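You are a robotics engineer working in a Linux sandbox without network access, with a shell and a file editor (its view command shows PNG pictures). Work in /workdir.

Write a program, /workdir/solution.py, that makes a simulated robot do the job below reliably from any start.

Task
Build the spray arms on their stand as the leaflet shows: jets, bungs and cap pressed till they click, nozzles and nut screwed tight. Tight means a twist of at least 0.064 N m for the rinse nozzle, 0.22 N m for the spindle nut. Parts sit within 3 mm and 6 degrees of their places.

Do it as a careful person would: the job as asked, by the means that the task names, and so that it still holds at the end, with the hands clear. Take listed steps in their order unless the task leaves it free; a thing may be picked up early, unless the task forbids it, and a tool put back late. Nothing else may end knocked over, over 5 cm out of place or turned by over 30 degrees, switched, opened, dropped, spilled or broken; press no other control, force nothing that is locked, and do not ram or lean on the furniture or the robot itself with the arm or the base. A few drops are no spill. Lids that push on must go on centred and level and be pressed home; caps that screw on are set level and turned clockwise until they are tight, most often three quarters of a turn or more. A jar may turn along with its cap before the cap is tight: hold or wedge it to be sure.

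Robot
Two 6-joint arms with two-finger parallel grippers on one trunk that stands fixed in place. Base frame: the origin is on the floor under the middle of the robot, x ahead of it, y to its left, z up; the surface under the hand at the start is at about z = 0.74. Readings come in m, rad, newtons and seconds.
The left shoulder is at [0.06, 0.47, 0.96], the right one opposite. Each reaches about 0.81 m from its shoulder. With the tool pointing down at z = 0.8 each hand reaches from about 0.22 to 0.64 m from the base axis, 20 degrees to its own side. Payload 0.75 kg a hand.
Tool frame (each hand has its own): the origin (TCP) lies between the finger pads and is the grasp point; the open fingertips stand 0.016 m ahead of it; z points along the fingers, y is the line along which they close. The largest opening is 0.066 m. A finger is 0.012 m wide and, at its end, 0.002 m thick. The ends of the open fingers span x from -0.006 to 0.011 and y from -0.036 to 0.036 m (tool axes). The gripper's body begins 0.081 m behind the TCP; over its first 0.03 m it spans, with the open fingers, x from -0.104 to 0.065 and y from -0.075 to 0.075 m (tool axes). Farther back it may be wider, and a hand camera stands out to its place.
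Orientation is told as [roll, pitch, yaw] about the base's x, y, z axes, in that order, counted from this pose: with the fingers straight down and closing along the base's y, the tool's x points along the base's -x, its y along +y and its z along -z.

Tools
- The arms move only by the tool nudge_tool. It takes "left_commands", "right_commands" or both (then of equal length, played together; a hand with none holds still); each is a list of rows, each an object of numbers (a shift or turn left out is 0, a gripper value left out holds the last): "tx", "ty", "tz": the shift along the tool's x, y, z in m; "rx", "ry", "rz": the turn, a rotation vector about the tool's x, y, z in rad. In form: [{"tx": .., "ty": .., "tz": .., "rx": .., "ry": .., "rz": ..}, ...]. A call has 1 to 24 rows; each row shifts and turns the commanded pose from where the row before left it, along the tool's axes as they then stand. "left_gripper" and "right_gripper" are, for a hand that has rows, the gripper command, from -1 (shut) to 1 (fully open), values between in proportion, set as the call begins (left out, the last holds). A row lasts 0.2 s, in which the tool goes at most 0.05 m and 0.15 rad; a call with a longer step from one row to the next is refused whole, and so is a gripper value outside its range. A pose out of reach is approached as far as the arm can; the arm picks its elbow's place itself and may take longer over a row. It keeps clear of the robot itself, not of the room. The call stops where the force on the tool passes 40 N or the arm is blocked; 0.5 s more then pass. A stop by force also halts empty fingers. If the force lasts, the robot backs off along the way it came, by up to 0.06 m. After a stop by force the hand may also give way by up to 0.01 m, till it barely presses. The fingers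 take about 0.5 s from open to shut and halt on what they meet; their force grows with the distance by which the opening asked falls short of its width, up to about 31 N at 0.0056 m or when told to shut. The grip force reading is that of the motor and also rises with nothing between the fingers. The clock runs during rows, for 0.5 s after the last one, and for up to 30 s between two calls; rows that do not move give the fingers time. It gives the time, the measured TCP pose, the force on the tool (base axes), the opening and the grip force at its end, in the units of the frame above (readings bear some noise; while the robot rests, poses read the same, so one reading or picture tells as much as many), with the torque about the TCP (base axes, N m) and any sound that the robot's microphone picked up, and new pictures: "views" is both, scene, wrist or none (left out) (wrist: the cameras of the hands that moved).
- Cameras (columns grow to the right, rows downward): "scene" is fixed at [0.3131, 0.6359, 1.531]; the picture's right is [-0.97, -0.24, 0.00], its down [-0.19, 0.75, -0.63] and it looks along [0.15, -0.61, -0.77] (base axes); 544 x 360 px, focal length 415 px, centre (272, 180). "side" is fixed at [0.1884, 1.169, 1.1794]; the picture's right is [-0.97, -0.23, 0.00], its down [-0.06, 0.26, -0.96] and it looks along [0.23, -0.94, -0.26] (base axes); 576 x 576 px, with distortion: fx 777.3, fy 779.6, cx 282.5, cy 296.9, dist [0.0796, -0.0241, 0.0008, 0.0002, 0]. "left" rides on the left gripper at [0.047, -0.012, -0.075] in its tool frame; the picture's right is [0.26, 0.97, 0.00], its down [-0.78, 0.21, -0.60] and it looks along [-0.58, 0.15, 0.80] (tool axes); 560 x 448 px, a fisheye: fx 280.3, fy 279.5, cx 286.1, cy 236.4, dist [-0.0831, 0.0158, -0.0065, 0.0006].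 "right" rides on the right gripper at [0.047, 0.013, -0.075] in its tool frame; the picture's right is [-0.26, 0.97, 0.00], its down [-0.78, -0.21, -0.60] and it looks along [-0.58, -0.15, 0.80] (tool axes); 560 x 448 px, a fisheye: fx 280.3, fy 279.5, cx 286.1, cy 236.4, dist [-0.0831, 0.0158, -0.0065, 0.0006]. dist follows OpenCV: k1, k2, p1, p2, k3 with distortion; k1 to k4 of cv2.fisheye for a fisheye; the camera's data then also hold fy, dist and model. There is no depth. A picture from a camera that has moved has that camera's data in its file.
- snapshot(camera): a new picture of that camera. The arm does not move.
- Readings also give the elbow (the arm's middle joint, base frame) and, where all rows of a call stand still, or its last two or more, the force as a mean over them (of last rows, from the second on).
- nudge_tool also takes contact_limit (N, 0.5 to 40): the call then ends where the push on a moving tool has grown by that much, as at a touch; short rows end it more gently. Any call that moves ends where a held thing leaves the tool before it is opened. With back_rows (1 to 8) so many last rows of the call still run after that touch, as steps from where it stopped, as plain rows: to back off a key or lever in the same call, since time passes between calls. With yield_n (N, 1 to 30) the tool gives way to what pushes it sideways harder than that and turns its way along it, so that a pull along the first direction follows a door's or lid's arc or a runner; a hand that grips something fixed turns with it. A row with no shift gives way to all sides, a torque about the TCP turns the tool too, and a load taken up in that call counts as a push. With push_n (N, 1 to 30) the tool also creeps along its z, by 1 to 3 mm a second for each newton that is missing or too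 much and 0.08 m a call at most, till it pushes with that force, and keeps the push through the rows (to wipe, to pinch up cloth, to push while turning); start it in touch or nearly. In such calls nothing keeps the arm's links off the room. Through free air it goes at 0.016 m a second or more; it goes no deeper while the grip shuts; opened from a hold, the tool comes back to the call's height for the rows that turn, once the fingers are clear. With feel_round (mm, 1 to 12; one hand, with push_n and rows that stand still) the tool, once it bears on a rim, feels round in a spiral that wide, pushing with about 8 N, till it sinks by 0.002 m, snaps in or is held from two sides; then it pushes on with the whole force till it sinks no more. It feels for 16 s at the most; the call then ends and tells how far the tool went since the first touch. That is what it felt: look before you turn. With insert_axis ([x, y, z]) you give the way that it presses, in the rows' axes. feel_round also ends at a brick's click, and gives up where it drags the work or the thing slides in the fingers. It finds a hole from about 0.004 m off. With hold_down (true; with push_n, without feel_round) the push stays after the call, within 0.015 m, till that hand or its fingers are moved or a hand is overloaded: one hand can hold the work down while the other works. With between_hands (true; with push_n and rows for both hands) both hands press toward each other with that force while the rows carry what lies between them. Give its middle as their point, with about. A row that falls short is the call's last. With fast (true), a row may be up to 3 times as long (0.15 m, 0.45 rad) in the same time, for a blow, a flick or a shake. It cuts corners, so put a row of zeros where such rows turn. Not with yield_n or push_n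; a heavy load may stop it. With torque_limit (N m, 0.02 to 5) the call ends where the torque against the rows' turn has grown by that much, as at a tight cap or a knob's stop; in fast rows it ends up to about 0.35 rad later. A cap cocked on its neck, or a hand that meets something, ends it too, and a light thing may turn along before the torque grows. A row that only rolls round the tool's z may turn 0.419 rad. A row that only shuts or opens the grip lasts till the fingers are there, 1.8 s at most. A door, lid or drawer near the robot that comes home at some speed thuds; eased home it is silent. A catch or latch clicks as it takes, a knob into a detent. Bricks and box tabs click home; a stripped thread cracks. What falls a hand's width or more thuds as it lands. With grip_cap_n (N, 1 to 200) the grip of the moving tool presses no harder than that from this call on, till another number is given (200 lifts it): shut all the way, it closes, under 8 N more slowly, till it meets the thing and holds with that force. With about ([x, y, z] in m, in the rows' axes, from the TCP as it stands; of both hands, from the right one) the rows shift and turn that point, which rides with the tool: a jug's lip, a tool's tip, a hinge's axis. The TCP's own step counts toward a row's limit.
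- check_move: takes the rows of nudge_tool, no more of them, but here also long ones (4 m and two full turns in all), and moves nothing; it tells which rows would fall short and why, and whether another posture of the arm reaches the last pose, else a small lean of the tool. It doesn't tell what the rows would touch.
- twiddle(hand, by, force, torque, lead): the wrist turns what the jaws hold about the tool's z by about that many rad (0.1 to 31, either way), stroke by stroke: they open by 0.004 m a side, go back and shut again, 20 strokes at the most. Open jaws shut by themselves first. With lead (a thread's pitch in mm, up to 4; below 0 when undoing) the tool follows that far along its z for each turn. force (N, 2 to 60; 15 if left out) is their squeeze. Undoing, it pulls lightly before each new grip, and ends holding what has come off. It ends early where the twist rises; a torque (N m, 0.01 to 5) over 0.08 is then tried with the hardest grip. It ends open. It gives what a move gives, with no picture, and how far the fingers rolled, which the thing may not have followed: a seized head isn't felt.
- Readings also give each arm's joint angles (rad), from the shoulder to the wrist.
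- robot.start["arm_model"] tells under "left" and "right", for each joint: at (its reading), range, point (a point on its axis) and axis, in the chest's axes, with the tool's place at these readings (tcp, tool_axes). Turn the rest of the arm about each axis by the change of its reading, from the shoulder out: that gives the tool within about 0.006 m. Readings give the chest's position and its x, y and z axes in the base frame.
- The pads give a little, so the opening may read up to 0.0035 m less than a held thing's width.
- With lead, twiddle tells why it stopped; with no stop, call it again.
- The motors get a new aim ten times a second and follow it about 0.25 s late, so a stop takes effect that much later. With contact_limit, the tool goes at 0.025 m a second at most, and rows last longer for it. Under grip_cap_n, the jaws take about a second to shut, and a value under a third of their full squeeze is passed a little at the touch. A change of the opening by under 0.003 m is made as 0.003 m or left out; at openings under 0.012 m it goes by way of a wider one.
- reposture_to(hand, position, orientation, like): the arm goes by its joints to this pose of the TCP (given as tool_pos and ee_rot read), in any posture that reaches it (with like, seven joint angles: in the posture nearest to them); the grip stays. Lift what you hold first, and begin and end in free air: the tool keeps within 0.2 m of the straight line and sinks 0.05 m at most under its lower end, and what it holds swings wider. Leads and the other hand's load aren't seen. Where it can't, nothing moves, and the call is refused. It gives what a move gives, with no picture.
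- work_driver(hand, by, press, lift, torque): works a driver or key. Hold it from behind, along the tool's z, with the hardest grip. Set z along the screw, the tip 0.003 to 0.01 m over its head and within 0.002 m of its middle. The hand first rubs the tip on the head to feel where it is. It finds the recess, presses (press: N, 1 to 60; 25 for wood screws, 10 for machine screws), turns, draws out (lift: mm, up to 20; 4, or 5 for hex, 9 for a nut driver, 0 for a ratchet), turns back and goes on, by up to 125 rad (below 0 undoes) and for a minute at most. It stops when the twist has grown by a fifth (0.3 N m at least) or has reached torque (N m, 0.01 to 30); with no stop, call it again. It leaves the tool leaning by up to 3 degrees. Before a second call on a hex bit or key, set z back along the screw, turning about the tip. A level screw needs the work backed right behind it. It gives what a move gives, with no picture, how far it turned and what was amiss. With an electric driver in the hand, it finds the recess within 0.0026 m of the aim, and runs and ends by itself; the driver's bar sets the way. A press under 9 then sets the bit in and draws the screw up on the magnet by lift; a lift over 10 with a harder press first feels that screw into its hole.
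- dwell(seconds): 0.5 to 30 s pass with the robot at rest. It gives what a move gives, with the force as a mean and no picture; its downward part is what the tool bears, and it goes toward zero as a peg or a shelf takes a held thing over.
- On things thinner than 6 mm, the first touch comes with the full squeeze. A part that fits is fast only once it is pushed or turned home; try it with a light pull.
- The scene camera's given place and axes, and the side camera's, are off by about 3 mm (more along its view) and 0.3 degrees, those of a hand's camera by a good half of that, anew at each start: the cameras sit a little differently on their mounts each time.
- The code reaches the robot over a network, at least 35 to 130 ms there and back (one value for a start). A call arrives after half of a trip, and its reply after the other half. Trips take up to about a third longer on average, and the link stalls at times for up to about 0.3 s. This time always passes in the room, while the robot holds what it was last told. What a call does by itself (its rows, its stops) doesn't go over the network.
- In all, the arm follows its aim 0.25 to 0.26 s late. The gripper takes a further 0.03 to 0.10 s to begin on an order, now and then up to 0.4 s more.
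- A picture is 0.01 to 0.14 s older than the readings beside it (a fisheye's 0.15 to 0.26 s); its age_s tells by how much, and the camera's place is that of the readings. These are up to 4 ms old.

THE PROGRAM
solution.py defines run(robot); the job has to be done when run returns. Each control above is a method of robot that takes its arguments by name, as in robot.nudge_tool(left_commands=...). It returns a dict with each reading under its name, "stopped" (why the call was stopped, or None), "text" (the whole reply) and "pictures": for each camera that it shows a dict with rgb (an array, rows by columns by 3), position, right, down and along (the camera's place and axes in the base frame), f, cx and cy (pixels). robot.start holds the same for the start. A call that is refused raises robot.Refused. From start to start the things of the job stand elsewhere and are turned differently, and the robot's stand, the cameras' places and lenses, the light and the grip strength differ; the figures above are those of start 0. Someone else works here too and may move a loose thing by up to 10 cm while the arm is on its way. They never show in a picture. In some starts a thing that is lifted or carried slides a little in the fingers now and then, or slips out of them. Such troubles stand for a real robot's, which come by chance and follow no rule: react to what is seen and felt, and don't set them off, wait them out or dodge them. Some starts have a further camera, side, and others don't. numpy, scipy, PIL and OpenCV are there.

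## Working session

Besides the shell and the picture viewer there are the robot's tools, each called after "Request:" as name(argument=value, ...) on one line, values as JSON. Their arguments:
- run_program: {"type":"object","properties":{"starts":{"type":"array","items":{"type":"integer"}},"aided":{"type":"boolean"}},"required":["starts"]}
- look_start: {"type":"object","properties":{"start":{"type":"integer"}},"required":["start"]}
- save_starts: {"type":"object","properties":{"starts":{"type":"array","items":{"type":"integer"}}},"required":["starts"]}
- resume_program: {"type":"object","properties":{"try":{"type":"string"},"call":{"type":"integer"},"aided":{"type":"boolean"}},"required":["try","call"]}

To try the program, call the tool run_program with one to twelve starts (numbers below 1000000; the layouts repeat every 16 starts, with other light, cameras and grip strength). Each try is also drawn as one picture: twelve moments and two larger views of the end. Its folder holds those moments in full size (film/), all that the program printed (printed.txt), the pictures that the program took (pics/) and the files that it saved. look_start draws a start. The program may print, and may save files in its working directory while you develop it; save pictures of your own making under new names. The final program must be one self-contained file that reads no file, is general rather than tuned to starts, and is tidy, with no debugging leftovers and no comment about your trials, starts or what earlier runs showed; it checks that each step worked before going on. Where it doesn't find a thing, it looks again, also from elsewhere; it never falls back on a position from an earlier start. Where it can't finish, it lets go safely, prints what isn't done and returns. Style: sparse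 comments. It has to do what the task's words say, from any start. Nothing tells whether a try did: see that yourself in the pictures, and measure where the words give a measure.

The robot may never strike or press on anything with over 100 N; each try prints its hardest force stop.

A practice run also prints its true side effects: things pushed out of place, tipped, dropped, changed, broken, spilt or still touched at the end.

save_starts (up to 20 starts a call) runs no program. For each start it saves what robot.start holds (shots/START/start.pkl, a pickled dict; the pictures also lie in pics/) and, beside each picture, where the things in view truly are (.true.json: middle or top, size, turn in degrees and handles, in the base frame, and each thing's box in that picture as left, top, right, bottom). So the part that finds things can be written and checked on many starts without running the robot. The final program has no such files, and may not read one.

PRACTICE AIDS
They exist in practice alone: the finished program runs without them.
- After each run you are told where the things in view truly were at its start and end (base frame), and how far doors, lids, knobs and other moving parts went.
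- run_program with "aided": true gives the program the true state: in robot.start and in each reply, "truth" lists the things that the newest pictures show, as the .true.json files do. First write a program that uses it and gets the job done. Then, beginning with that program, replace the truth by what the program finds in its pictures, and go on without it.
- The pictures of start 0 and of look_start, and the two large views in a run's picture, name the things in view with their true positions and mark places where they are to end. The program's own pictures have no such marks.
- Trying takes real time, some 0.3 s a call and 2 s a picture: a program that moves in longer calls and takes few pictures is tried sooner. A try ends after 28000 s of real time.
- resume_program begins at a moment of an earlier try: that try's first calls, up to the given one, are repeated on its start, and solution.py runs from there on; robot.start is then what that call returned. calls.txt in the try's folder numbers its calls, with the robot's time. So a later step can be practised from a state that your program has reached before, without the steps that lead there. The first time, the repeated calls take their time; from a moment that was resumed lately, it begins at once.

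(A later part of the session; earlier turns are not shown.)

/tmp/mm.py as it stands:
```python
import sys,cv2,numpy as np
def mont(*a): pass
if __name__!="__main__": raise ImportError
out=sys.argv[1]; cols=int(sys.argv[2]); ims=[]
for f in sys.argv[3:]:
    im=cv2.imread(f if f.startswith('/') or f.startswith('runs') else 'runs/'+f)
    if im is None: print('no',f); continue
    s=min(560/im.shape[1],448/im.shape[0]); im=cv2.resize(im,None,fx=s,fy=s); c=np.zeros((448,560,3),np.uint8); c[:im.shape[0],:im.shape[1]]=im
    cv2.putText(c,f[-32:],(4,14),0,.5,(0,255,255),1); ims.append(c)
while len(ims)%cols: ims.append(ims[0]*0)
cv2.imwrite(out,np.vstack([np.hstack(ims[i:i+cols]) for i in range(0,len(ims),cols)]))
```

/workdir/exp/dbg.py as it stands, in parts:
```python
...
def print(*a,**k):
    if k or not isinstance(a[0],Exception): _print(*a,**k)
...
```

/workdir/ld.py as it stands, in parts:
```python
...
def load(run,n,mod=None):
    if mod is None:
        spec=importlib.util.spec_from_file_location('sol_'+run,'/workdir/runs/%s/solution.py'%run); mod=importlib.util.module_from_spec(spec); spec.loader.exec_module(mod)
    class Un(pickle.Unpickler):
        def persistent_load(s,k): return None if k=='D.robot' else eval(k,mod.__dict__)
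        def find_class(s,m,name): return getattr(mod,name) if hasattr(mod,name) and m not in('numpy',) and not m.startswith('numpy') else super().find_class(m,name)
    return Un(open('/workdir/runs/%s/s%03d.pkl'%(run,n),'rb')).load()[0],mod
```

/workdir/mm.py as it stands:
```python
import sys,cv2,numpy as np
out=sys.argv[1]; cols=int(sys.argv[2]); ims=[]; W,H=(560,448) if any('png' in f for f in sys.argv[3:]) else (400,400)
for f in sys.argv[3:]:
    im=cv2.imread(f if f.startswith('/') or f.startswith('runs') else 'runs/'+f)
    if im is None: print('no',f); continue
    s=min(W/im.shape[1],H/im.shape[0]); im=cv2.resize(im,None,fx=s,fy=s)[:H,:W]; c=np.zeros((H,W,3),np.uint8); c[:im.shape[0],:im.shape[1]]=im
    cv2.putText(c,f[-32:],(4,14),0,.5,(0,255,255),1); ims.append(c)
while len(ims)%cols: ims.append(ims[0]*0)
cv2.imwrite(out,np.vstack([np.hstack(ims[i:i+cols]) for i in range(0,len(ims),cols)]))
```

```bash
cd /workdir && cat /tmp/r1.txt; (python3 rp.py 037_start104 037_start101 037_start103 037_start107 037_start108 > /tmp/r3.txt 2>&1 &) ; python3 rp.py 037_start102 037_start105 037_start109 037_start110 037_start106 > /tmp/r2.txt 2>&1; sleep 15; cat /tmp/r1.txt /tmp/r2.txt /tmp/r3.txt
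```

```text
037_start111 [6, 8, 9, 10, 12, 13, 15, 16, 18, 21, 22, 24, 25, 27, 28, 30, 31, 33]
stand(614,-91,743 t0 h0 tr1) tray(537,-386,742 t0 h0 tr1) tray(549,166,742 t0 h0 tr1) wide arm(547,220,750 t0 h142 tr1) narrow arm(538,-443,749 t2 h93 tr1) jet(562,184,751 t90 h-100 tr1) jet(623,175,749 t90 h-156 tr1) jet(478,103,755 t0 h120 tr1) jet(578,110,755 t0 h-163 tr1) jet(528,106,756 t0 h154 tr1) jet(526,301,744 t90 h-104 tr1) nozzle(429,-408,752 t0 h-131 tr1) nozzle(421,-340,754 t0 h88 tr1) nozzle(538,-256,749 t0 h-144 tr1) nozzle(240,-486,750 t90 h56 tr1) cap(599,-377,750 t0 h129 tr1) nut(733,-319,746 t0 h104 tr1) bung(632,93,754 t9 h-88 tr1) bung(619,300,748 t90 h94 tr1) ring(538,-377,755 t0 h164 tr1) ring(539,-323,753 t0 h-151 tr1) spacer(600,-323,751 t0 h150 tr0)
037_start100 [6, 8, 9, 11, 12, 14, 15, 17, 18, 21, 22, 26, 27, 28, 30, 31, 33, 34]
stand(482,-87,743 t0 h0 tr1) tray(443,-375,742 t0 h0 tr1) tray(441,195,742 t0 h0 tr1) wide arm(440,248,752 t1 h82 tr1) narrow arm(444,-434,749 t1 h112 tr1) jet(439,197,750 t90 h-175 tr1) jet(335,202,751 t90 h142 tr1) jet(489,193,749 t90 h48 tr1) jet(367,135,754 t0 h130 tr1) jet(467,136,755 t0 h170 tr1) jet(417,135,754 t0 h131 tr1) nozzle(371,-262,749 t0 h127 tr1) nozzle(503,-257,748 t90 h91 tr1) nozzle(397,-334,754 t0 h49 tr1) nozzle(358,-497,747 t90 h-89 tr0) cap(551,-393,750 t180 h-13 tr1) nut(566,-295,752 t0 h-125 tr1) bung(414,284,752 t0 h-169 tr1) bung(522,136,755 t0 h-177 tr1) ring(443,-315,753 t0 h-174 tr1) ring(443,-370,753 t0 h174 tr1) spacer(503,-315,754 t0 h-94 tr1)
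Traceback (most recent call last):
  File "/workdir/rp.py", line 39, in <module>
    job,m=setup(run); job.survey(); print(run,[e.n for e in job.eyes]); print(' '.join(nice(m,t) for t in [job.world.stand]+job.world.trays+job.world.loose))
          ~~~~~^^^^^
  File "/workdir/rp.py", line 8, in setup
    st=pickle.load(open(f'/workdir/shots/{start if start is not None else n}/start.pkl','rb'))
                   ~~~~^^^^^^^^^^^^^^^^^^^^^^^^^^^^^^^^^^^^^^^^^^^^^^^^^^^^^^^^^^^^^^^^^^^^^^
FileNotFoundError: [Errno 2] No such file or directory: '/workdir/shots/104/start.pkl'
037_start111 [6, 8, 9, 10, 12, 13, 15, 16, 18, 21, 22, 24, 25, 27, 28, 30, 31, 33]
stand(614,-91,743 t0 h0 tr1) tray(537,-386,742 t0 h0 tr1) tray(549,166,742 t0 h0 tr1) wide arm(547,220,750 t0 h142 tr1) narrow arm(538,-443,749 t2 h93 tr1) jet(562,184,751 t90 h-100 tr1) jet(623,175,749 t90 h-156 tr1) jet(478,103,755 t0 h120 tr1) jet(578,110,755 t0 h-163 tr1) jet(528,106,756 t0 h154 tr1) jet(526,301,744 t90 h-104 tr1) nozzle(429,-408,752 t0 h-131 tr1) nozzle(421,-340,754 t0 h88 tr1) nozzle(538,-256,749 t0 h-144 tr1) nozzle(240,-486,750 t90 h56 tr1) cap(599,-377,750 t0 h129 tr1) nut(733,-319,746 t0 h104 tr1) bung(632,93,754 t9 h-88 tr1) bung(619,300,748 t90 h94 tr1) ring(538,-377,755 t0 h164 tr1) ring(539,-323,753 t0 h-151 tr1) spacer(600,-323,751 t0 h150 tr0)
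037_start100 [6, 8, 9, 11, 12, 14, 15, 17, 18, 21, 22, 26, 27, 28, 30, 31, 33, 34]
stand(482,-87,743 t0 h0 tr1) tray(443,-375,742 t0 h0 tr1) tray(441,195,742 t0 h0 tr1) wide arm(440,248,752 t1 h82 tr1) narrow arm(444,-434,749 t1 h112 tr1) jet(439,197,750 t90 h-175 tr1) jet(335,202,751 t90 h142 tr1) jet(489,193,749 t90 h48 tr1) jet(367,135,754 t0 h130 tr1) jet(467,136,755 t0 h170 tr1) jet(417,135,754 t0 h131 tr1) nozzle(371,-262,749 t0 h127 tr1) nozzle(503,-257,748 t90 h91 tr1) nozzle(397,-334,754 t0 h49 tr1) nozzle(358,-497,747 t90 h-89 tr0) cap(551,-393,750 t180 h-13 tr1) nut(566,-295,752 t0 h-125 tr1) bung(414,284,752 t0 h-169 tr1) bung(522,136,755 t0 h-177 tr1) ring(443,-315,753 t0 h-174 tr1) ring(443,-370,753 t0 h174 tr1) spacer(503,-315,754 t0 h-94 tr1)
Traceback (most recent call last):
  File "/workdir/rp.py", line 39, in <module>
    job,m=setup(run); job.survey(); print(run,[e.n for e in job.eyes]); print(' '.join(nice(m,t) for t in [job.world.stand]+job.world.trays+job.world.loose))
          ~~~~~^^^^^
  File "/workdir/rp.py", line 8, in setup
    st=pickle.load(open(f'/workdir/shots/{start if start is not None else n}/start.pkl','rb'))
                   ~~~~^^^^^^^^^^^^^^^^^^^^^^^^^^^^^^^^^^^^^^^^^^^^^^^^^^^^^^^^^^^^^^^^^^^^^^
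FileNotFoundError: [Errno 2] No such file or directory: '/workdir/shots/104/start.pkl'
037_start102 [6, 8, 9, 11, 13, 14, 16, 17, 19, 22, 24, 27, 28, 29, 31, 32, 34, 35]
stand(503,-15,743 t0 h0 tr1) tray(490,-281,742 t0 h0 tr1) tray(490,279,742 t0 h0 tr1) wide arm(490,332,753 t0 h-120 tr1) narrow arm(489,-339,750 t1 h115 tr1) jet(415,220,755 t0 h167 tr1) jet(377,246,751 t90 h100 tr1) jet(465,220,755 t0 h-98 tr1) jet(515,220,755 t0 h-140 tr1) jet(483,400,747 t90 h173 tr1) nozzle(559,-396,750 t0 h-171 tr1) nozzle(399,-299,753 t0 h-134 tr1) nozzle(389,-221,755 t0 h-79 tr1) nozzle(391,-390,748 t0 h150 tr1) cap(549,-273,750 t0 h-159 tr1) nut(607,-225,751 t0 h162 tr1) bung(582,162,749 t0 h-161 tr1) bung(511,416,752 t180 h30 tr1) ring(489,-273,754 t0 h-161 tr1) ring(489,-218,753 t0 h-150 tr1) spacer(549,-218,752 t0 h129 tr1)
037_start105 [6, 8, 9, 11, 13, 14, 16, 17, 19, 22, 24, 27, 28, 29, 31, 32, 34, 35]
stand(501,-18,743 t0 h0 tr1) tray(438,-292,742 t0 h0 tr1) tray(453,269,742 t0 h0 tr1) wide arm(453,322,753 t0 h-116 tr1) narrow arm(436,-350,748 t0 h-172 tr1) jet(475,282,752 t90 h-136 tr1) jet(481,384,747 t90 h-77 tr1) jet(376,211,755 t0 h-116 tr1) jet(427,256,755 t0 h-149 tr1) jet(426,209,756 t0 h103 tr1) jet(477,210,756 t0 h-157 tr1) nozzle(389,-309,751 t90 h-79 tr1) nozzle(341,-158,749 t0 h-141 tr1) nozzle(401,-171,748 t0 h-144 tr1) nozzle(402,-430,748 t180 h102 tr1) cap(498,-287,750 t0 h122 tr1) nut(585,-218,750 t0 h124 tr1) bung(538,182,754 t0 h-149 tr1) bung(533,254,756 t0 h-151 tr1) ring(438,-285,753 t0 h-142 tr1) ring(440,-231,753 t0 h-13 tr1) spacer(509,-175,749 t0 h-78 tr1)
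037_start109 [6, 8, 9, 11, 12, 14, 15, 17, 18, 21, 23, 26, 27, 28, 30, 31, 33, 34]
stand(516,-60,743 t0 h0 tr1) tray(442,-331,742 t0 h0 tr1) tray(441,228,742 t0 h0 tr1) wide arm(440,281,753 t1 h93 tr1) narrow arm(441,-389,750 t0 h-164 tr1) jet(366,214,754 t0 h-173 tr1) jet(366,168,754 t0 h-145 tr1) jet(466,169,755 t0 h-120 tr1) jet(416,169,755 t0 h65 tr1) jet(359,347,749 t180 h66 tr1) jet(471,356,746 t90 h10 tr1) nozzle(361,-475,750 t180 h-128 tr1) nozzle(352,-199,750 t0 h-125 tr1) nozzle(396,-212,749 t0 h-175 tr1) nozzle(409,-443,749 t0 h-149 tr1) cap(523,-310,751 t0 h-116 tr1) nut(550,-260,752 t0 h-108 tr1) bung(521,96,749 t0 h173 tr1) bung(521,214,755 t0 h47 tr1) ring(441,-270,754 t0 h-154 tr1) ring(441,-324,754 t0 h-175 tr1) spacer(699,176,751 t101 h-83 tr1)
037_start110 [6, 7, 11, 12, 14, 15, 17, 18, 20, 23, 25, 28, 29, 30, 32, 33, 35, 36]
stand(483,-16,743 t0 h0 tr1) tray(441,-326,742 t0 h0 tr1) tray(444,239,742 t0 h0 tr1) wide arm(444,291,752 t0 h-62 tr1) narrow arm(440,-385,749 t1 h132 tr1) jet(334,213,751 t90 h-123 tr1) jet(401,212,750 t90 h-179 tr1) jet(369,225,755 t0 h-178 tr1) jet(469,180,756 t0 h-114 tr1) jet(369,180,755 t0 h-91 tr1) jet(419,180,755 t0 h-170 tr1) nozzle(330,-235,753 t0 h-61 tr1) nozzle(474,-172,749 t180 h48 tr1) nozzle(382,-237,753 t0 h-163 tr1) nozzle(414,-193,748 t0 h-134 tr1) cap(460,-437,747 t0 h-138 tr1) nut(579,-334,751 t0 h-157 tr1) bung(517,151,755 t0 h154 tr1) bung(507,239,754 t0 h170 tr1) ring(440,-266,754 t0 h-129 tr1) ring(440,-320,753 t0 h-161 tr1) spacer(501,-265,752 t0 h-164 tr1)
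037_start106 [6, 8, 9, 11, 12, 14, 15, 17, 18, 21, 23, 24, 26, 27, 29, 30, 32, 33]
stand(582,-18,743 t0 h0 tr1) tray(529,-289,742 t0 h0 tr1) tray(541,275,742 t0 h0 tr1) wide arm(543,329,751 t0 h-103 tr1) narrow arm(529,-347,748 t0 h160 tr1) jet(451,290,750 t90 h158 tr1) jet(518,262,755 t0 h-135 tr1) jet(598,259,750 t90 h145 tr1) jet(467,217,755 t0 h70 tr1) jet(567,216,755 t0 h-175 tr1) jet(517,217,756 t0 h-69 tr1) nozzle(513,-159,750 t0 h-107 tr1) nozzle(471,-412,749 t90 h-80 tr1) nozzle(482,-251,753 t0 h-180 tr1) nozzle(425,-171,748 t90 h93 tr1) cap(595,-299,750 t0 h16 tr1) nut(655,-168,746 t0 h107 tr1) bung(518,389,749 t0 h155 tr1) bung(654,129,749 t0 h52 tr1) ring(531,-227,752 t0 h-144 tr1) ring(530,-282,752 t0 h-154 tr1) spacer(565,-159,748 t0 h-50 tr1)
037_start104 [6, 7, 11, 12, 14, 15, 17, 18, 20, 23, 25, 26, 28, 29, 31, 32, 34, 35]
stand(504,71,743 t0 h0 tr1) tray(488,-236,742 t0 h0 tr1) tray(492,323,742 t0 h0 tr1) wide arm(492,377,753 t0 h-114 tr1) narrow arm(486,-293,748 t0 h101 tr1) jet(536,321,750 t90 h-70 tr1) jet(516,264,756 t0 h-164 tr1) jet(416,265,755 t0 h141 tr1) jet(466,265,756 t0 h122 tr1) jet(436,320,751 t90 h-158 tr1) jet(535,444,751 t180 h52 tr0) nozzle(387,-253,753 t0 h-82 tr1) nozzle(378,-196,751 t90 h110 tr1) nozzle(460,-183,750 t90 h-18 tr1) nozzle(390,-346,748 t0 h-88 tr1) cap(604,-259,750 t0 h136 tr1) nut(616,-109,746 t0 h102 tr1) bung(572,309,755 t0 h-161 tr1) bung(572,264,754 t0 h-170 tr1) ring(488,-173,752 t0 h-149 tr1) ring(487,-228,753 t0 h-113 tr1) spacer(489,-104,749 t0 h-20 tr1)
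037_start101 [6, 8, 11, 12, 14, 15, 17, 18, 20, 23, 25, 28, 29, 30, 32, 33, 35, 36]
stand(484,6,743 t0 h0 tr1) tray(440,-279,742 t0 h0 tr1) tray(434,260,742 t0 h0 tr1) wide arm(430,313,752 t1 h-103 tr1) narrow arm(440,-337,749 t0 h-160 tr1) jet(361,266,750 t90 h153 tr1) jet(428,248,750 t90 h-104 tr1) jet(463,203,755 t0 h-53 tr1) jet(364,196,755 t0 h-158 tr1) jet(414,199,755 t0 h73 tr1) jet(419,397,746 t90 h-79 tr1) nozzle(475,-158,749 t90 h90 tr1) nozzle(464,-395,749 t0 h70 tr1) nozzle(434,-148,749 t0 h-76 tr1) nozzle(369,-155,747 t90 h89 tr1) cap(480,-253,751 t0 h-71 tr1) nut(571,-207,751 t0 h162 tr1) bung(519,208,755 t0 h-138 tr1) bung(515,253,755 t0 h-159 tr1) ring(440,-272,754 t0 h-144 tr1) ring(440,-217,753 t0 h-108 tr1) spacer(321,-194,752 t0 h107 tr1)
037_start103 [6, 7, 11, 12, 14, 15, 17, 18, 20, 23, 25, 28, 29, 30, 32, 33, 35, 36]
stand(471,-29,743 t0 h0 tr1) tray(437,-334,742 t0 h0 tr1) tray(440,226,742 t0 h0 tr1) wide arm(441,279,753 t0 h84 tr1) narrow arm(436,-392,750 t1 h-123 tr1) jet(465,168,756 t0 h-111 tr1) jet(465,212,755 t0 h-114 tr1) jet(482,341,747 t90 h-2 tr1) jet(366,213,755 t0 h-164 tr1) jet(365,168,755 t0 h-99 tr1) jet(415,167,755 t0 h130 tr1) nozzle(524,-448,749 t0 h112 tr1) nozzle(312,-300,753 t0 h-72 tr1) nozzle(323,-214,749 t0 h-75 tr1) nozzle(404,-201,749 t0 h-93 tr1) cap(495,-359,751 t0 h148 tr1) nut(616,-224,746 t0 h11 tr1) bung(630,87,748 t0 h-132 tr1) bung(521,212,756 t0 h-169 tr1) ring(437,-273,754 t0 h-104 tr1) ring(437,-327,753 t0 h-141 tr1) spacer(498,-219,748 t0 h-105 tr1)
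037_start107 [6, 8, 9, 11, 13, 14, 16, 17, 19, 22, 24, 27, 28, 29, 31, 32, 34, 35]
stand(495,-23,743 t0 h0 tr1) tray(434,-327,742 t0 h0 tr1) tray(443,235,742 t0 h0 tr1) wide arm(438,289,753 t0 h88 tr1) narrow arm(433,-384,749 t0 h175 tr1) jet(331,222,751 t90 h49 tr1) jet(441,214,750 t90 h124 tr1) jet(473,178,755 t0 h129 tr1) jet(373,171,755 t0 h165 tr1) jet(423,174,755 t0 h91 tr1) jet(427,371,746 t90 h-73 tr1) nozzle(310,-420,753 t0 h-69 tr1) nozzle(493,-195,749 t0 h-102 tr1) nozzle(344,-247,753 t0 h-163 tr1) nozzle(317,-196,750 t0 h-84 tr1) cap(493,-319,752 t0 h-171 tr1) nut(568,-207,747 t0 h87 tr1) bung(522,112,750 t90 h-98 tr1) bung(501,234,753 t0 h-143 tr1) ring(433,-265,754 t0 h-160 tr1) ring(433,-319,753 t0 h-164 tr1) spacer(483,-271,752 t0 h132 tr1)
037_start108 [6, 8, 9, 11, 12, 14, 15, 17, 18, 21, 23, 26, 27, 28, 30, 31, 33, 34]
stand(538,-29,743 t0 h0 tr1) tray(479,-335,742 t0 h0 tr1) tray(484,232,742 t0 h0 tr1) wide arm(484,285,752 t1 h-81 tr1) narrow arm(479,-393,750 t0 h-163 tr1) jet(522,247,751 t90 h-93 tr1) jet(439,209,750 t90 h-10 tr1) jet(409,173,755 t0 h137 tr1) jet(459,174,755 t0 h-133 tr1) jet(510,174,755 t0 h-98 tr1) jet(434,345,746 t90 h155 tr1) nozzle(470,-193,749 t0 h-88 tr1) nozzle(527,-243,753 t0 h-177 tr1) nozzle(421,-249,753 t0 h-169 tr1) nozzle(400,-363,753 t0 h-140 tr1) cap(539,-313,751 t0 h179 tr1) nut(626,-314,752 t0 h-151 tr1) bung(567,119,750 t0 h-157 tr1) bung(576,252,755 t180 h-111 tr0) ring(477,-328,754 t0 h-171 tr1) ring(476,-274,753 t0 h-160 tr1) spacer(540,-182,749 t0 h-25 tr1)
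```

```bash
cd /workdir && python3 - <<'EOF'
import json,glob
for n in (109,111,102):
    seen={}
    for f in glob.glob(f'shots/{n}/pics/*.true.json'):
        d=json.load(open(f))
        for t in (d if isinstance(d,list) else d.get('things',d)):
            p=t.get('middle') or t.get('top'); seen[(t['name'],tuple(round(v*1e3) for v in p))]=1
    print(n,sorted(seen))
EOF
cat runs/037_start109/printed.txt; grep -n "" runs/037_start109/calls.txt | sed -n 1,3p; cat pl.py
```

```text
the fingers missed the spacer
The spray arms are built.
1:1 1.0 s reposture_to
2:2 3.4 s nudge_tool
3:3 4.9 s reposture_to
import json,glob,sys,numpy as np
run,a,b=sys.argv[1],int(sys.argv[2]),int(sys.argv[3])
for f in sorted(glob.glob(f'runs/{run}/pics/*.json'),key=lambda f:int(f.split('/')[-1].split('_')[0])):
    k=int(f.split('/')[-1].split('_')[0])
    if a<=k<=b and 'true' not in f:
        d=json.load(open(f)); print(f.split('/')[-1][:-5],np.round(np.array(d['position'])*1e3).astype(int),end='; ')
print()Traceback (most recent call last):
  File "<stdin>", line 7, in <module>
TypeError: 'NoneType' object is not iterable
```

```bash
cd /workdir && head -c 700 shots/109/pics/000_scene.true.json; python3 - <<'EOF'
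import json,glob
for n in (109,111,102):
    seen={}
    for f in glob.glob(f'shots/{n}/pics/*.true.json'):
        d=json.load(open(f))
        L=d if isinstance(d,list) else [v for v in d.values() if isinstance(v,list)][0]
        for t in L:
            p=[v for k,v in t.items() if isinstance(v,list) and len(v)==3][0]; seen[(t['name'],tuple(round(v*1e3) for v in p))]=1
    print(n,sorted(seen))
EOF
```

```text
{"time_s": 0.0, "things": [{"name": "spindle stand", "centre": [0.514, -0.059, 0.801], "size": [0.22, 0.22, 0.122], "yaw": -83.0, "tilt": 0, "foot_top_z": [0.74, 0.862], "box": [143, 174, 269, 280]}, {"name": "wide wash arm", "centre": [0.44, 0.282, 0.753], "size": [0.3, 0.032, 0.018], "yaw": 0.0, "tilt": 0, "foot_top_z": [0.744, 0.762], "box": [301, 222, 383, 337]}, {"name": "narrow rinse arm", "centre": [0.44, -0.387, 0.751], "size": [0.264, 0.02, 0.014], "yaw": 0.0, "tilt": 0, "foot_top_z": [0.744, 0.758], "box": [96, 114, 173, 177]}, {"name": "bearing ring", "centre": [0.44, -0.268, 0.755], "size": [0.032, 0.032, 0.008], "yaw": 90.0, "tilt": 0, "foot_top_z": [0.751, 0.759], "box": [161, 109 [('bearing ring', (440, -322, 755)), ('bearing ring', (440, -268, 755)), ('end bung', (519, 97, 750)), ('end bung', (520, 215, 756)), ('narrow rinse arm', (440, -387, 751)), ('rinse nozzle', (359, -473, 750)), ('rinse nozzle', (395, -210, 750)), ('spacer sleeve', (326, -332, 754)), ('spindle stand', (514, -59, 801)), ('wash jet', (359, 349, 750)), ('wash jet', (365, 170, 756)), ('wash jet', (365, 215, 756)), ('wash jet', (415, 170, 756)), ('wash jet', (465, 170, 756)), ('wash jet', (471, 356, 747)), ('wide wash arm', (440, 282, 753))]
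111 [('bearing ring', (540, -372, 755)), ('bearing ring', (540, -318, 755)), ('end bung', (612, 303, 751)), ('end bung', (628, 98, 755)), ('narrow rinse arm', (540, -437, 751)), ('rinse nozzle', (422, -336, 754)), ('rinse nozzle', (538, -251, 750)), ('spacer sleeve', (600, -318, 754)), ('spindle stand', (611, -86, 801)), ('wash jet', (473, 107, 756)), ('wash jet', (519, 304, 747)), ('wash jet', (523, 110, 756)), ('wash jet', (557, 187, 751)), ('wash jet', (573, 113, 756)), ('wash jet', (617, 179, 751)), ('wide wash arm', (541, 223, 753))]
102 [('bearing ring', (490, -272, 755)), ('bearing ring', (490, -218, 755)), ('end bung', (511, 413, 751)), ('end bung', (582, 163, 750)), ('narrow rinse arm', (490, -337, 751)), ('rinse nozzle', (390, -220, 756)), ('rinse nozzle', (561, -395, 750)), ('spacer sleeve', (550, -218, 754)), ('spindle stand', (503, -14, 801)), ('wash jet', (377, 246, 751)), ('wash jet', (415, 220, 756)), ('wash jet', (461, 405, 747)), ('wash jet', (465, 220, 756)), ('wash jet', (483, 400, 747)), ('wash jet', (515, 220, 756)), ('wide wash arm', (490, 332, 753))]
```

```bash
cd /workdir && python3 pl.py 037_start109 250 420
```

```text
251_left [473 214 881]; 255_left [473 214 876]; 257_left [410 148 907]; 266_left [453 210 900]; 267_left [358 134 922]; 280_left [309 188 898]; 281_left [465 155 842]; 284_left [462 156 835]; 285_left [305 -81 875]; 296_left [247 -65 892]; 298_right [ 297 -176  924]; 310_right [ 248 -234  899]; 311_right [ 214 -559  922]; 312_right [ 194 -558  921]; 313_right [ 226 -565  880]; 318_right [ 198 -571  923]; 320_right [ 200 -571  923]; 322_right [ 295  -95 1031]; 323_right [ 385 -131  975]; 325_right [254 -18 970]; 326_right [ 328 -116  988]; 327_right [ 477 -204  964]; 328_right [ 459 -226  974]; 330_right [ 463 -463  983]; 331_right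 [ 329 -397  987]; 332_right [ 345 -272  989]; 334_left [ 299   54 1030]; 335_left [250 -27 972]; 337_left [388  86 972]; 338_left [330 115 988]; 339_left [477 199 961]; 341_left [455 227 970]; 342_left [463 467 980]; 343_left [326 399 984]; 344_left [351 270 991]; 346_right [ 282 -342  874]; 349_right [ 282 -338  872]; 352_right [386 -64 969]; 361_right [ 416 -120  917]; 363_right [ 395 -374  874]; 367_right [ 398 -371  871]; 368_right [327   2 968]; 378_right [226  25 941]; 380_right [ 341 -244  879]; 384_right [ 342 -241  875]; 385_right [340 -38 940]; 393_right [411 -68 934]; 394_right [349  12 949]; 
```

```bash
cd /workdir && python3 mm.py v/a.png 3 037_start109/pics/298_right.png 037_start109/pics/310_right.png 037_start109/pics/311_right.png 037_start109/pics/313_right.png 037_start109/pics/318_right.png 037_start109/pics/320_right.png
```

```text
(no output)
```

View /workdir/v/a.png

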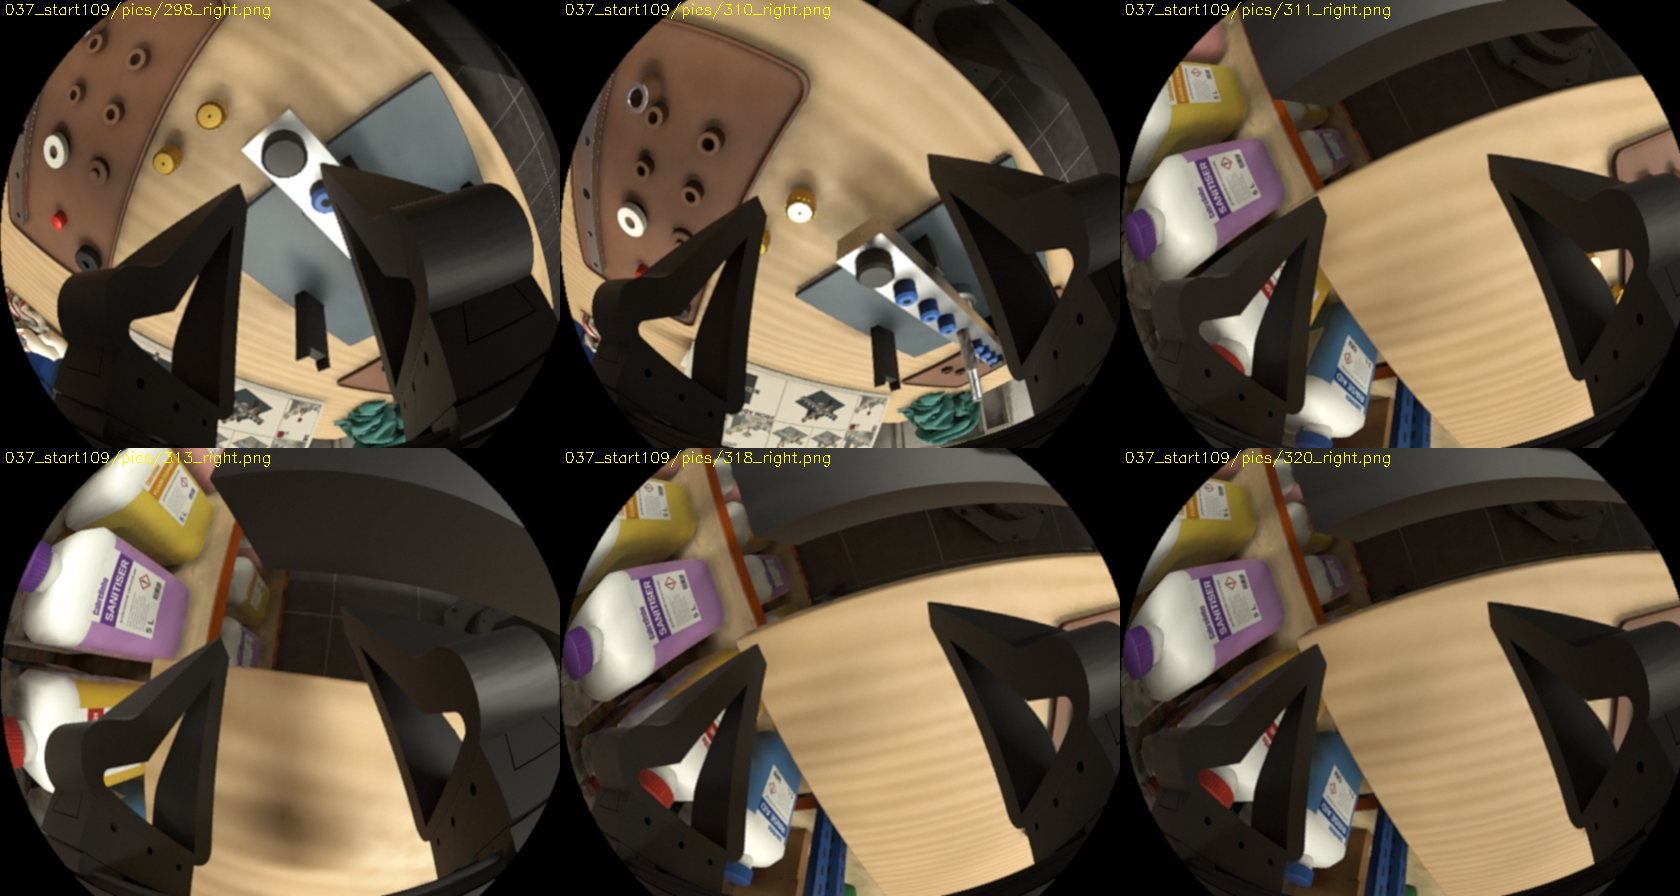

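```bash
cd /workdir && cat src/c_eye.py; cat off.py; ls runs | sed 's/_start.*//' | uniq -c | tail -14; ls runs/036_start79; du -sh runs
```

```text
FINGER = [np.array(piece) * MM for piece in (
    [(8.4, 0, 15.7), (-1.6, 0, 15.7), (8.4, 2.2, 15.7), (-1.6, 2.2, 15.7), (-26.5, 7, -54), (-26.5, 24, -54),
     (18.5, 5.4, -36), (17.5, 22.5, -31), (19, 6, -62), (19, 24, -62)],
    [(x, y, z) for y in (5.5, 24.5) for x, z in ((18, -35), (23, -39.5), (25.5, -45), (25, -52), (20, -58), (20, -85),
                                                   (-25, -85), (-25, -60))])]


class Eye:
    """A picture and its camera, whose pose is T. room tells each pixel's distance from what the camera can't see."""

    def __init__(self, picture, T):
        self.rgb, self.T = picture["rgb"], T
        self.k = picture["dist"] if picture.get("model") == "fisheye" else None
        self.f = np.array([picture["f"], picture.get("fy", picture["f"])])
        self.c = np.array([picture["cx"], picture["cy"]])
        self.size = np.array(self.rgb.shape[1::-1])
        tone = cv2.GaussianBlur(255 * ((self.rgb.astype(np.float32) + 6) / 261) ** 0.7, (0, 0), 0.6)
        self.tone = np.round(tone).astype(np.uint8)
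        self.distances = None
        self.mask([])

    def mask(self, solids):
        """Shuts out the picture's rim and convex solids, given by their corners in the camera's frame."""
        seen = np.full(self.rgb.shape[:2], self.k is None, np.uint8)
        cv2.circle(seen, np.round(self.c).astype(int).tolist(), int(0.985 * self.f[0]), 1, -1)
        seen[:2], seen[-2:], seen[:, :2], seen[:, -2:] = 0, 0, 0, 0
        t = np.linspace(0, 1, 12, endpoint=False)[None, :, None]
        for C in solids:
            C = C / np.maximum(C[:, 2:], 2 * MM) * (1, 1, 0) + EZ
            hull = unit(C[cv2.convexHull(C[:, :2].astype(np.float32), returnPoints=False)[:, 0]])
            outline = (hull[:, None] * (1 - t) + np.roll(hull, -1, 0)[:, None] * t).reshape(-1, 3)
            cv2.fillPoly(seen, [np.round(self.pixels(outline)).astype(np.int32)], 0)
        self.room = np.minimum(cv2.distanceTransform(seen, cv2.DIST_L2, 3), 255).astype(np.uint8)

    def pixels(self, C):
        if self.k is None:
            return C[..., :2] / np.maximum(C[..., 2:], MM) * self.f + self.c
        r = np.hypot(C[..., 0], C[..., 1]) + 1e-12
        t = np.arctan2(r, C[..., 2])
        t2, k = np.minimum(t, 1.5) ** 2, self.k
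        stretch = 1 + t2 * (k[0] + t2 * (k[1] + t2 * (k[2] + t2 * k[3])))
        return C[..., :2] * (t * stretch / r)[..., None] * self.f + self.c

    def project(self, P):
        return self.pixels(apply(inv(self.T), np.atleast_2d(P)))

    @staticmethod
    def sample(image, uv):
        uv = np.asarray(uv, np.float32)
        found = cv2.remap(image, uv.reshape(len(uv), -1, 2), None, cv2.INTER_LINEAR)
        return found.reshape(uv.shape[:-1] + image.shape[2:]).astype(np.float32)

    def clear(self, uv, margin=3.0):
        return self.sample(self.room, uv) > margin if len(uv) else np.zeros(0, bool)

    def edge_distances(self):
        """For eight edge directions, each pixel's distance in tenths from the nearest such edge."""
        if self.distances is None:
            smooth = cv2.GaussianBlur(self.tone.astype(np.float32), (0, 0), 0.8)
            gx, gy = cv2.Sobel(smooth, cv2.CV_32F, 1, 0), cv2.Sobel(smooth, cv2.CV_32F, 0, 1)
            best = (gx * gx + gy * gy).argmax(2)[..., None]
            gx, gy = (np.take_along_axis(g, best, 2)[..., 0] for g in (gx, gy))
            edge = cv2.Canny(gx.astype(np.int16), gy.astype(np.int16), 22, 48, L2gradient=True) > 0
            edge &= self.room > 2
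            angle = np.arctan2(gy, gx)
            self.distances = np.zeros((8,) + edge.shape, np.uint8)
            for k in range(8):
                free = np.ones(edge.shape, np.uint8)
                free[edge] = np.abs(wrap(angle[edge] - k * np.pi / 8, np.pi)) > 0.3
                self.distances[k] = np.minimum(10 * cv2.distanceTransform(free, cv2.DIST_L2, 3), 255)
        return self.distances

    def crossings(self, uv, normal, reach):
        """Offsets along the normals at which the colour changes most, and how strongly."""
        s = np.arange(-reach - 1, reach + 1.01, 0.5)
        line = uv[:, None] + normal[:, None] * s[None, :, None]
        side = (normal[:, ::-1] * (-1, 1))[:, None]
        profile = sum(self.sample(self.tone, line + k * side) for k in (-1, 0, 1)) / 3
        g = norm(profile[:, 2:] - profile[:, :-2], axis=2)
        a, b, c = g[:, :-2], g[:, 1:-1], g[:, 2:]
        peak = np.where((b >= a) & (b > c) & (self.sample(self.room, line[:, 2:-2]) > 1.5), b, 0)
        top = np.argsort(-peak, 1)[:, :3]
        offset = s[2:-2] + 0.25 * (a - c) / np.minimum(a - 2 * b + c, -1e-6)
        return np.take_along_axis(offset, top, 1), np.take_along_axis(peak, top, 1)


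class Sight:
    """The visible edges of a shape in a picture; pose(x) is the shape's pose in the camera's frame."""

    def __init__(self, eye, shape, pose, covers=lambda x: ()):
        self.eye, self.shape, self.pose, self.covers = eye, shape, pose, covers

    def select(self, x):
        T = self.pose(x)
        origin = inv(T)[:3, 3]
        P, D, W = self.shape.edges(origin)
        C = apply(T, P)
        uv = self.eye.pixels(C)
        keep = self.eye.clear(uv) & (C[:, 2] > 5 * MM)
        keep[keep] = ~self.shape.hides(origin, P[keep])
        for shape, U in self.covers(x):
            U = inv(U)
            keep[keep] = ~shape.hides(U[:3, 3], apply(U, C[keep]), 0.6 * MM)
        t = self.eye.pixels(apply(T, P + 1e-4 * D)) - uv
        keep &= norm(t, axis=1) * norm(C, axis=1) > 0.15 * 1e-4 * self.eye.f[0]
        self.P, self.weight, self.normal = P[keep], W[keep], unit(t[keep])[:, ::-1] * (1, -1)
        return len(self.P)

    def pixels(self, x):
        return self.eye.pixels(apply(self.pose(x), self.P))

    def slopes(self, x, steps):
        uv = self.pixels(x)
        return uv, np.stack([(self.pixels(x + d) - uv) / norm(d) for d in np.diag(steps)], 2)


class Fit:
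    """Lays the edges of shapes on pictures. The unknowns x start at zero and have the given spread."""

    def __init__(self, sights, spread):
        self.sights = sights
        self.prior = np.diag(np.square(spread)) if np.ndim(spread) == 1 else spread
        self.steps = np.full(len(self.prior), 1e-5)
        self.x = np.zeros(len(self.prior))
        self.cov, self.share, self.count = self.prior, 0.0, 0

    def search(self, rounds=2, tries=2500):
        """Rough search over the whole spread."""
        rng = np.random.default_rng(0)
        information = np.linalg.inv(self.prior)
        root = np.linalg.cholesky(self.prior)
        for k in range(rounds):
            terms = []
            for s in self.sights:
                if s.select(self.x):
                    pick = rng.permutation(len(s.P))[:160]
                    uv, J = s.slopes(self.x, self.steps)
                    bins = np.round(np.arctan2(s.normal[:, 1], s.normal[:, 0]) * 8 / np.pi).astype(int) % 8
                    terms.append((s.eye, uv[pick], J[pick].astype(np.float32), bins[pick],
                                  s.weight[pick] * len(s.P) / len(pick)))
            if not terms:
                return self
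            total = sum(t[4].sum() for t in terms)
            X = self.x + rng.standard_normal((tries, len(self.x))) @ root.T * (1.0 if k == 0 else 0.35)
            X[0] = self.x
            for cap in (9, 6, 4, 3, 2.5):
                cost = 0.0015 * np.einsum("ij,jk,ik->i", X, information, X)
                for eye, uv, J, bins, weight in terms:
                    at = uv[:, :, None] + 0.5 + J @ (X - self.x).T.astype(np.float32)
                    u = np.clip(at[:, 0], 0, eye.size[0] - 1).astype(int)
                    v = np.clip(at[:, 1], 0, eye.size[1] - 1).astype(int)
                    d = np.minimum(eye.edge_distances()[bins[:, None], v, u] / (10 * cap), 1)
                    cost = cost + weight @ np.where(eye.room[v, u] > 2, d, 0.75) / total
                best = X[np.argsort(cost)[:25]]
                local = np.cov(best.T) + 0.002 * self.prior
                noise = rng.standard_normal((tries // 3, len(self.x))) @ np.linalg.cholesky(np.atleast_2d(local)).T
                X = np.vstack([best, best[rng.integers(0, 25, len(noise))] + 0.4 * noise])
            self.x = best[0]
        return self

    def refine(self, reaches=(5, 3, 2)):
        information = np.linalg.inv(self.prior)
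        for reach in reaches:
            seen = [s for s in self.sights if s.select(self.x)]
            if not seen:
                self.share, self.count = 0.0, 0
                return self
            found = []
            for s in seen:
                uv, J = s.slopes(self.x, self.steps)
                found.append((np.einsum("ij,ijk->ik", s.normal, J), s.weight, *s.eye.crossings(uv, s.normal, reach)))
            J, weight, offset, strength = (np.concatenate(part) for part in zip(*found))
            rows, step = np.arange(len(J)), np.zeros(len(self.x))
            for scale in np.geomspace(0.7 * reach, max(0.22 * reach, 0.5), 5):
                miss = offset - (J @ step)[:, None]
                pick = (np.minimum(strength, 60) / (1 + (miss / scale) ** 2)).argmax(1)
                r, g = miss[rows, pick], strength[rows, pick]
                w = weight * np.clip((g - 3) / 12, 0, 1) / (1 + (r / scale) ** 2) ** 2 / max(scale, 0.8) ** 2
                H = J.T @ (J * w[:, None]) + information
                step = step + np.linalg.solve(H, J.T @ (w * r) - information @ (self.x + step))
            self.x = self.x + step
            hit = (np.abs(r) < 1.0) & (g > 5)
            self.cov, self.count = np.linalg.inv(H), int(hit.sum())
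            self.share = float(weight @ hit / weight.sum())
            for s, part in zip(seen, np.split(hit, np.cumsum([len(s.P) for s in seen])[:-1])):
                s.hit = part
        return self


import json,glob,re,ld,pickle,numpy as np,cv2,importlib.util,subprocess
def module():
    import os; p='/tmp/cur%d.py'%os.getpid(); subprocess.run('cat %s/[a-y]*.py > %s'%(os.environ.get('SRC','src'),p),shell=True,cwd='/workdir')
    spec=importlib.util.spec_from_file_location('cur',p); m=importlib.util.module_from_spec(spec); spec.loader.exec_module(m); return m
class Fake:
    def __init__(s,start): s.start=start
def replay(run,n,m=None,after=0):
    """job at state n whose travel returns the recorded picture nearest to the goal"""
    m=m or module(); job,_=ld.load(run,n,m); st=pickle.load(open('/workdir/shots/0/start.pkl','rb'))
    nominal={s:m.Arm(Fake(st),s).mount for s in('left','right')}; P=[]
    for f in glob.glob(f'/workdir/runs/{run}/pics/*.json'):
        g=re.search(r'/(\d+)_(left|right)',f)
        if g and int(g.group(1))>after:
            d=json.load(open(f)); arm=job.arms[g.group(2)=='right']; q=arm.chain.joints(m.camera_pose(d)@m.inv(nominal[arm.side])); P.append((int(g.group(1)),arm,q,arm.pose_at(q),d,f))
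    def eye(p,opening):
        k,arm,q,T,d,f=p; d=dict(d,rgb=cv2.imread(f[:-4]+'png')[:,:,::-1].copy()); arm.q=q; arm.opening=opening; arm.reply={'pictures':{arm.side:d}}; e=arm.eye(); e.k_pic=k; return e
    def travel(arm,goal,opening=None,look=True):
        cost=lambda p:np.linalg.norm(m.gap(p[3],goal)*[1,1,1,.1,.1,.1])+1e-6*p[0]
        p=min((p for p in P if p[1] is arm),key=cost); print('   pic',p[0],'off %.1f'%(cost(p)*1e3)); job.eyes.append(eye(p,opening or arm.opening)); return job.eyes[-1]
    job.travel=travel; job.eyes=[]; job.pic=lambda k,o=.066:eye([p for p in P if p[0]==k][0],o); return job,m
def nice(m,v): return '%s(%.0f,%.0f,%.0f t%.0f h%.0f tr%d)'%(v.kind.name,*v.middle*1e3,np.arccos(np.clip(v.T[2,2],-1,1))/m.DEG,m.heading(v.T[:3,2])/m.DEG,v.trust)
def draw(m,eye,thing,size=300):
    o=m.apply(m.inv(thing.T),eye.T[:3,3]); P=thing.kind.shape.edges(o)[0]; P=P[~thing.kind.shape.hides(o,P)]; U=eye.project(m.apply(thing.T,P)); c=U.mean(0).astype(int); r=55
    im=np.pad(eye.rgb,((r,r),(r,r),(0,0)))[c[1]:c[1]+2*r,c[0]:c[0]+2*r,::-1]; s=size/2/r; im=cv2.resize(im,(size,size),interpolation=cv2.INTER_CUBIC)
    for uv in U: cv2.circle(im,tuple(np.round((uv-c+r+.5)*s).astype(int).tolist()),1,(0,230,0),-1)
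    return im
     12 024
      6 025
      3 026
      3 027
     10 028
     12 029
      1 030
      1 031
     12 032
     12 033
     12 034
     12 035
     12 036
     12 037
calls.txt
f010_behold.jpg
f016_behold.jpg
f022_behold.jpg
f028_behold.jpg
f034_behold.jpg
f040_behold.jpg
f041_behold.jpg
f043_behold.jpg
f044_behold.jpg
f046_behold.jpg
f055_behold.jpg
f058_behold.jpg
f067_behold.jpg
f070_behold.jpg
f071_pick.jpg
f075_pick.jpg
f076_check_held.jpg
f081_behold.jpg
f084_behold.jpg
f093_behold.jpg
f096_behold.jpg
f101_check_held.jpg
f104_behold.jpg
f105_behold.jpg
f111_behold.jpg
f117_behold.jpg
f120_behold.jpg
f126_behold.jpg
f129_behold.jpg
f135_behold.jpg
f138_behold.jpg
f144_behold.jpg
f147_behold.jpg
f153_behold.jpg
f161_behold.jpg
f164_behold.jpg
f167_check_held.jpg
f170_behold.jpg
film
film.png
log.txt
pics
printed.txt
s001.pkl
s002.pkl
s003.pkl
s004.pkl
s005.pkl
s006.pkl
s007.pkl
s008.pkl
s009.pkl
s010.pkl
s011.pkl
s012.pkl
s013.pkl
s014.pkl
s015.pkl
s016.pkl
s017.pkl
s018.pkl
s019.pkl
s020.pkl
s021.pkl
s022.pkl
s023.pkl
s024.pkl
s025.pkl
s026.pkl
s027.pkl
s028.pkl
s029.pkl
s030.pkl
s031.pkl
s032.pkl
s033.pkl
s034.pkl
s035.pkl
s036.pkl
s037.pkl
s038.pkl
s039.pkl
s040.pkl
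s041.pkl
s042.pkl
s043.pkl
solution.py
11G	runs
```

```bash
cd /workdir && ls -d runs/035* runs/036* runs/034* | sed 's/runs.//' | tr '\n' ' '; ls shots | tr '\n' ' '; ls runs/036_start79/pics | head -30 | tr '\n' ' '; free -g; nproc
```

```text
034_start32 034_start33 034_start34 034_start35 034_start36 034_start37 034_start38 034_start39 034_start40 034_start42 034_start45 034_start46 035_start41 035_start43 035_start44 035_start47 035_start49 035_start50 035_start51 035_start52 035_start54 035_start56 035_start58 035_start61 036_start62 036_start63 036_start64 036_start67 036_start69 036_start70 036_start73 036_start75 036_start76 036_start79 036_start86 036_start92 0 1 10 100 101 102 103 104 105 106 107 108 109 11 110 111 12 13 14 15 2 3 4 5 6 7 8 9 000_left.json 000_left.png 000_right.json 000_right.png 000_scene.json 000_scene.png 000_side.json 000_side.png 002_left.json 002_left.png 004_right.json 004_right.png 006_left.json 006_left.png 008_left.json 008_left.png 009_left.json 009_left.png 010_left.json 010_left.png 012_left.json 012_left.png 013_left.json 013_left.png 015_left.json 015_left.png 016_left.json 016_left.png 018_left.json 018_left.png                total        used        free      shared  buff/cache   available
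Mem:               3           0           3           0           0           3
Swap:              0           0           0
2
```

Request:
save_starts(starts=[41,43,44,47,49,50,51,52,54,56,58,61,62,63,64,67,69,70,73,75])

```text
shots/41: start.pkl, pics/000_scene.true.json, pics/000_right.true.json, pics/000_left.true.json, pics/000_side.true.json
shots/43: start.pkl, pics/000_scene.true.json, pics/000_right.true.json, pics/000_left.true.json, pics/000_side.true.json
shots/44: start.pkl, pics/000_scene.true.json, pics/000_right.true.json, pics/000_left.true.json, pics/000_side.true.json
shots/47: start.pkl, pics/000_scene.true.json, pics/000_right.true.json, pics/000_left.true.json, pics/000_side.true.json
shots/49: start.pkl, pics/000_scene.true.json, pics/000_right.true.json, pics/000_left.true.json, pics/000_side.true.json
shots/50: start.pkl, pics/000_scene.true.json, pics/000_right.true.json, pics/000_left.true.json, pics/000_side.true.json
shots/51: start.pkl, pics/000_scene.true.json, pics/000_right.true.json, pics/000_left.true.json, pics/000_side.true.json
shots/52: start.pkl, pics/000_scene.true.json, pics/000_right.true.json, pics/000_left.true.json, pics/000_side.true.json
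shots/54: start.pkl, pics/000_scene.true.json, pics/000_right.true.json, pics/000_left.true.json, pics/000_side.true.json
shots/56: start.pkl, pics/000_scene.true.json, pics/000_right.true.json, pics/000_left.true.json, pics/000_side.true.json
shots/58: start.pkl, pics/000_scene.true.json, pics/000_right.true.json, pics/000_left.true.json, pics/000_side.true.json
shots/61: start.pkl, pics/000_scene.true.json, pics/000_right.true.json, pics/000_left.true.json, pics/000_side.true.json
shots/62: start.pkl, pics/000_scene.true.json, pics/000_right.true.json, pics/000_left.true.json, pics/000_side.true.json
shots/63: start.pkl, pics/000_scene.true.json, pics/000_right.true.json, pics/000_left.true.json, pics/000_side.true.json
shots/64: start.pkl, pics/000_scene.true.json, pics/000_right.true.json, pics/000_left.true.json, pics/000_side.true.json
shots/67: start.pkl, pics/000_scene.true.json, pics/000_right.true.json, pics/000_left.true.json, pics/000_side.true.json
shots/69: start.pkl, pics/000_scene.true.json, pics/000_right.true.json, pics/000_left.true.json, pics/000_side.true.json
shots/70: start.pkl, pics/000_scene.true.json, pics/000_right.true.json, pics/000_left.true.json, pics/000_side.true.json
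shots/73: start.pkl, pics/000_scene.true.json, pics/000_right.true.json, pics/000_left.true.json, pics/000_side.true.json
shots/75: start.pkl, pics/000_scene.true.json, pics/000_right.true.json, pics/000_left.true.json, pics/000_side.true.json
```

Request:
save_starts(starts=[76,79,86,92])

```text
shots/76: start.pkl, pics/000_scene.true.json, pics/000_right.true.json, pics/000_left.true.json, pics/000_side.true.json
shots/79: start.pkl, pics/000_scene.true.json, pics/000_right.true.json, pics/000_left.true.json, pics/000_side.true.json
shots/86: start.pkl, pics/000_scene.true.json, pics/000_right.true.json, pics/000_left.true.json, pics/000_side.true.json
shots/92: start.pkl, pics/000_scene.true.json, pics/000_right.true.json, pics/000_left.true.json, pics/000_side.true.json
```

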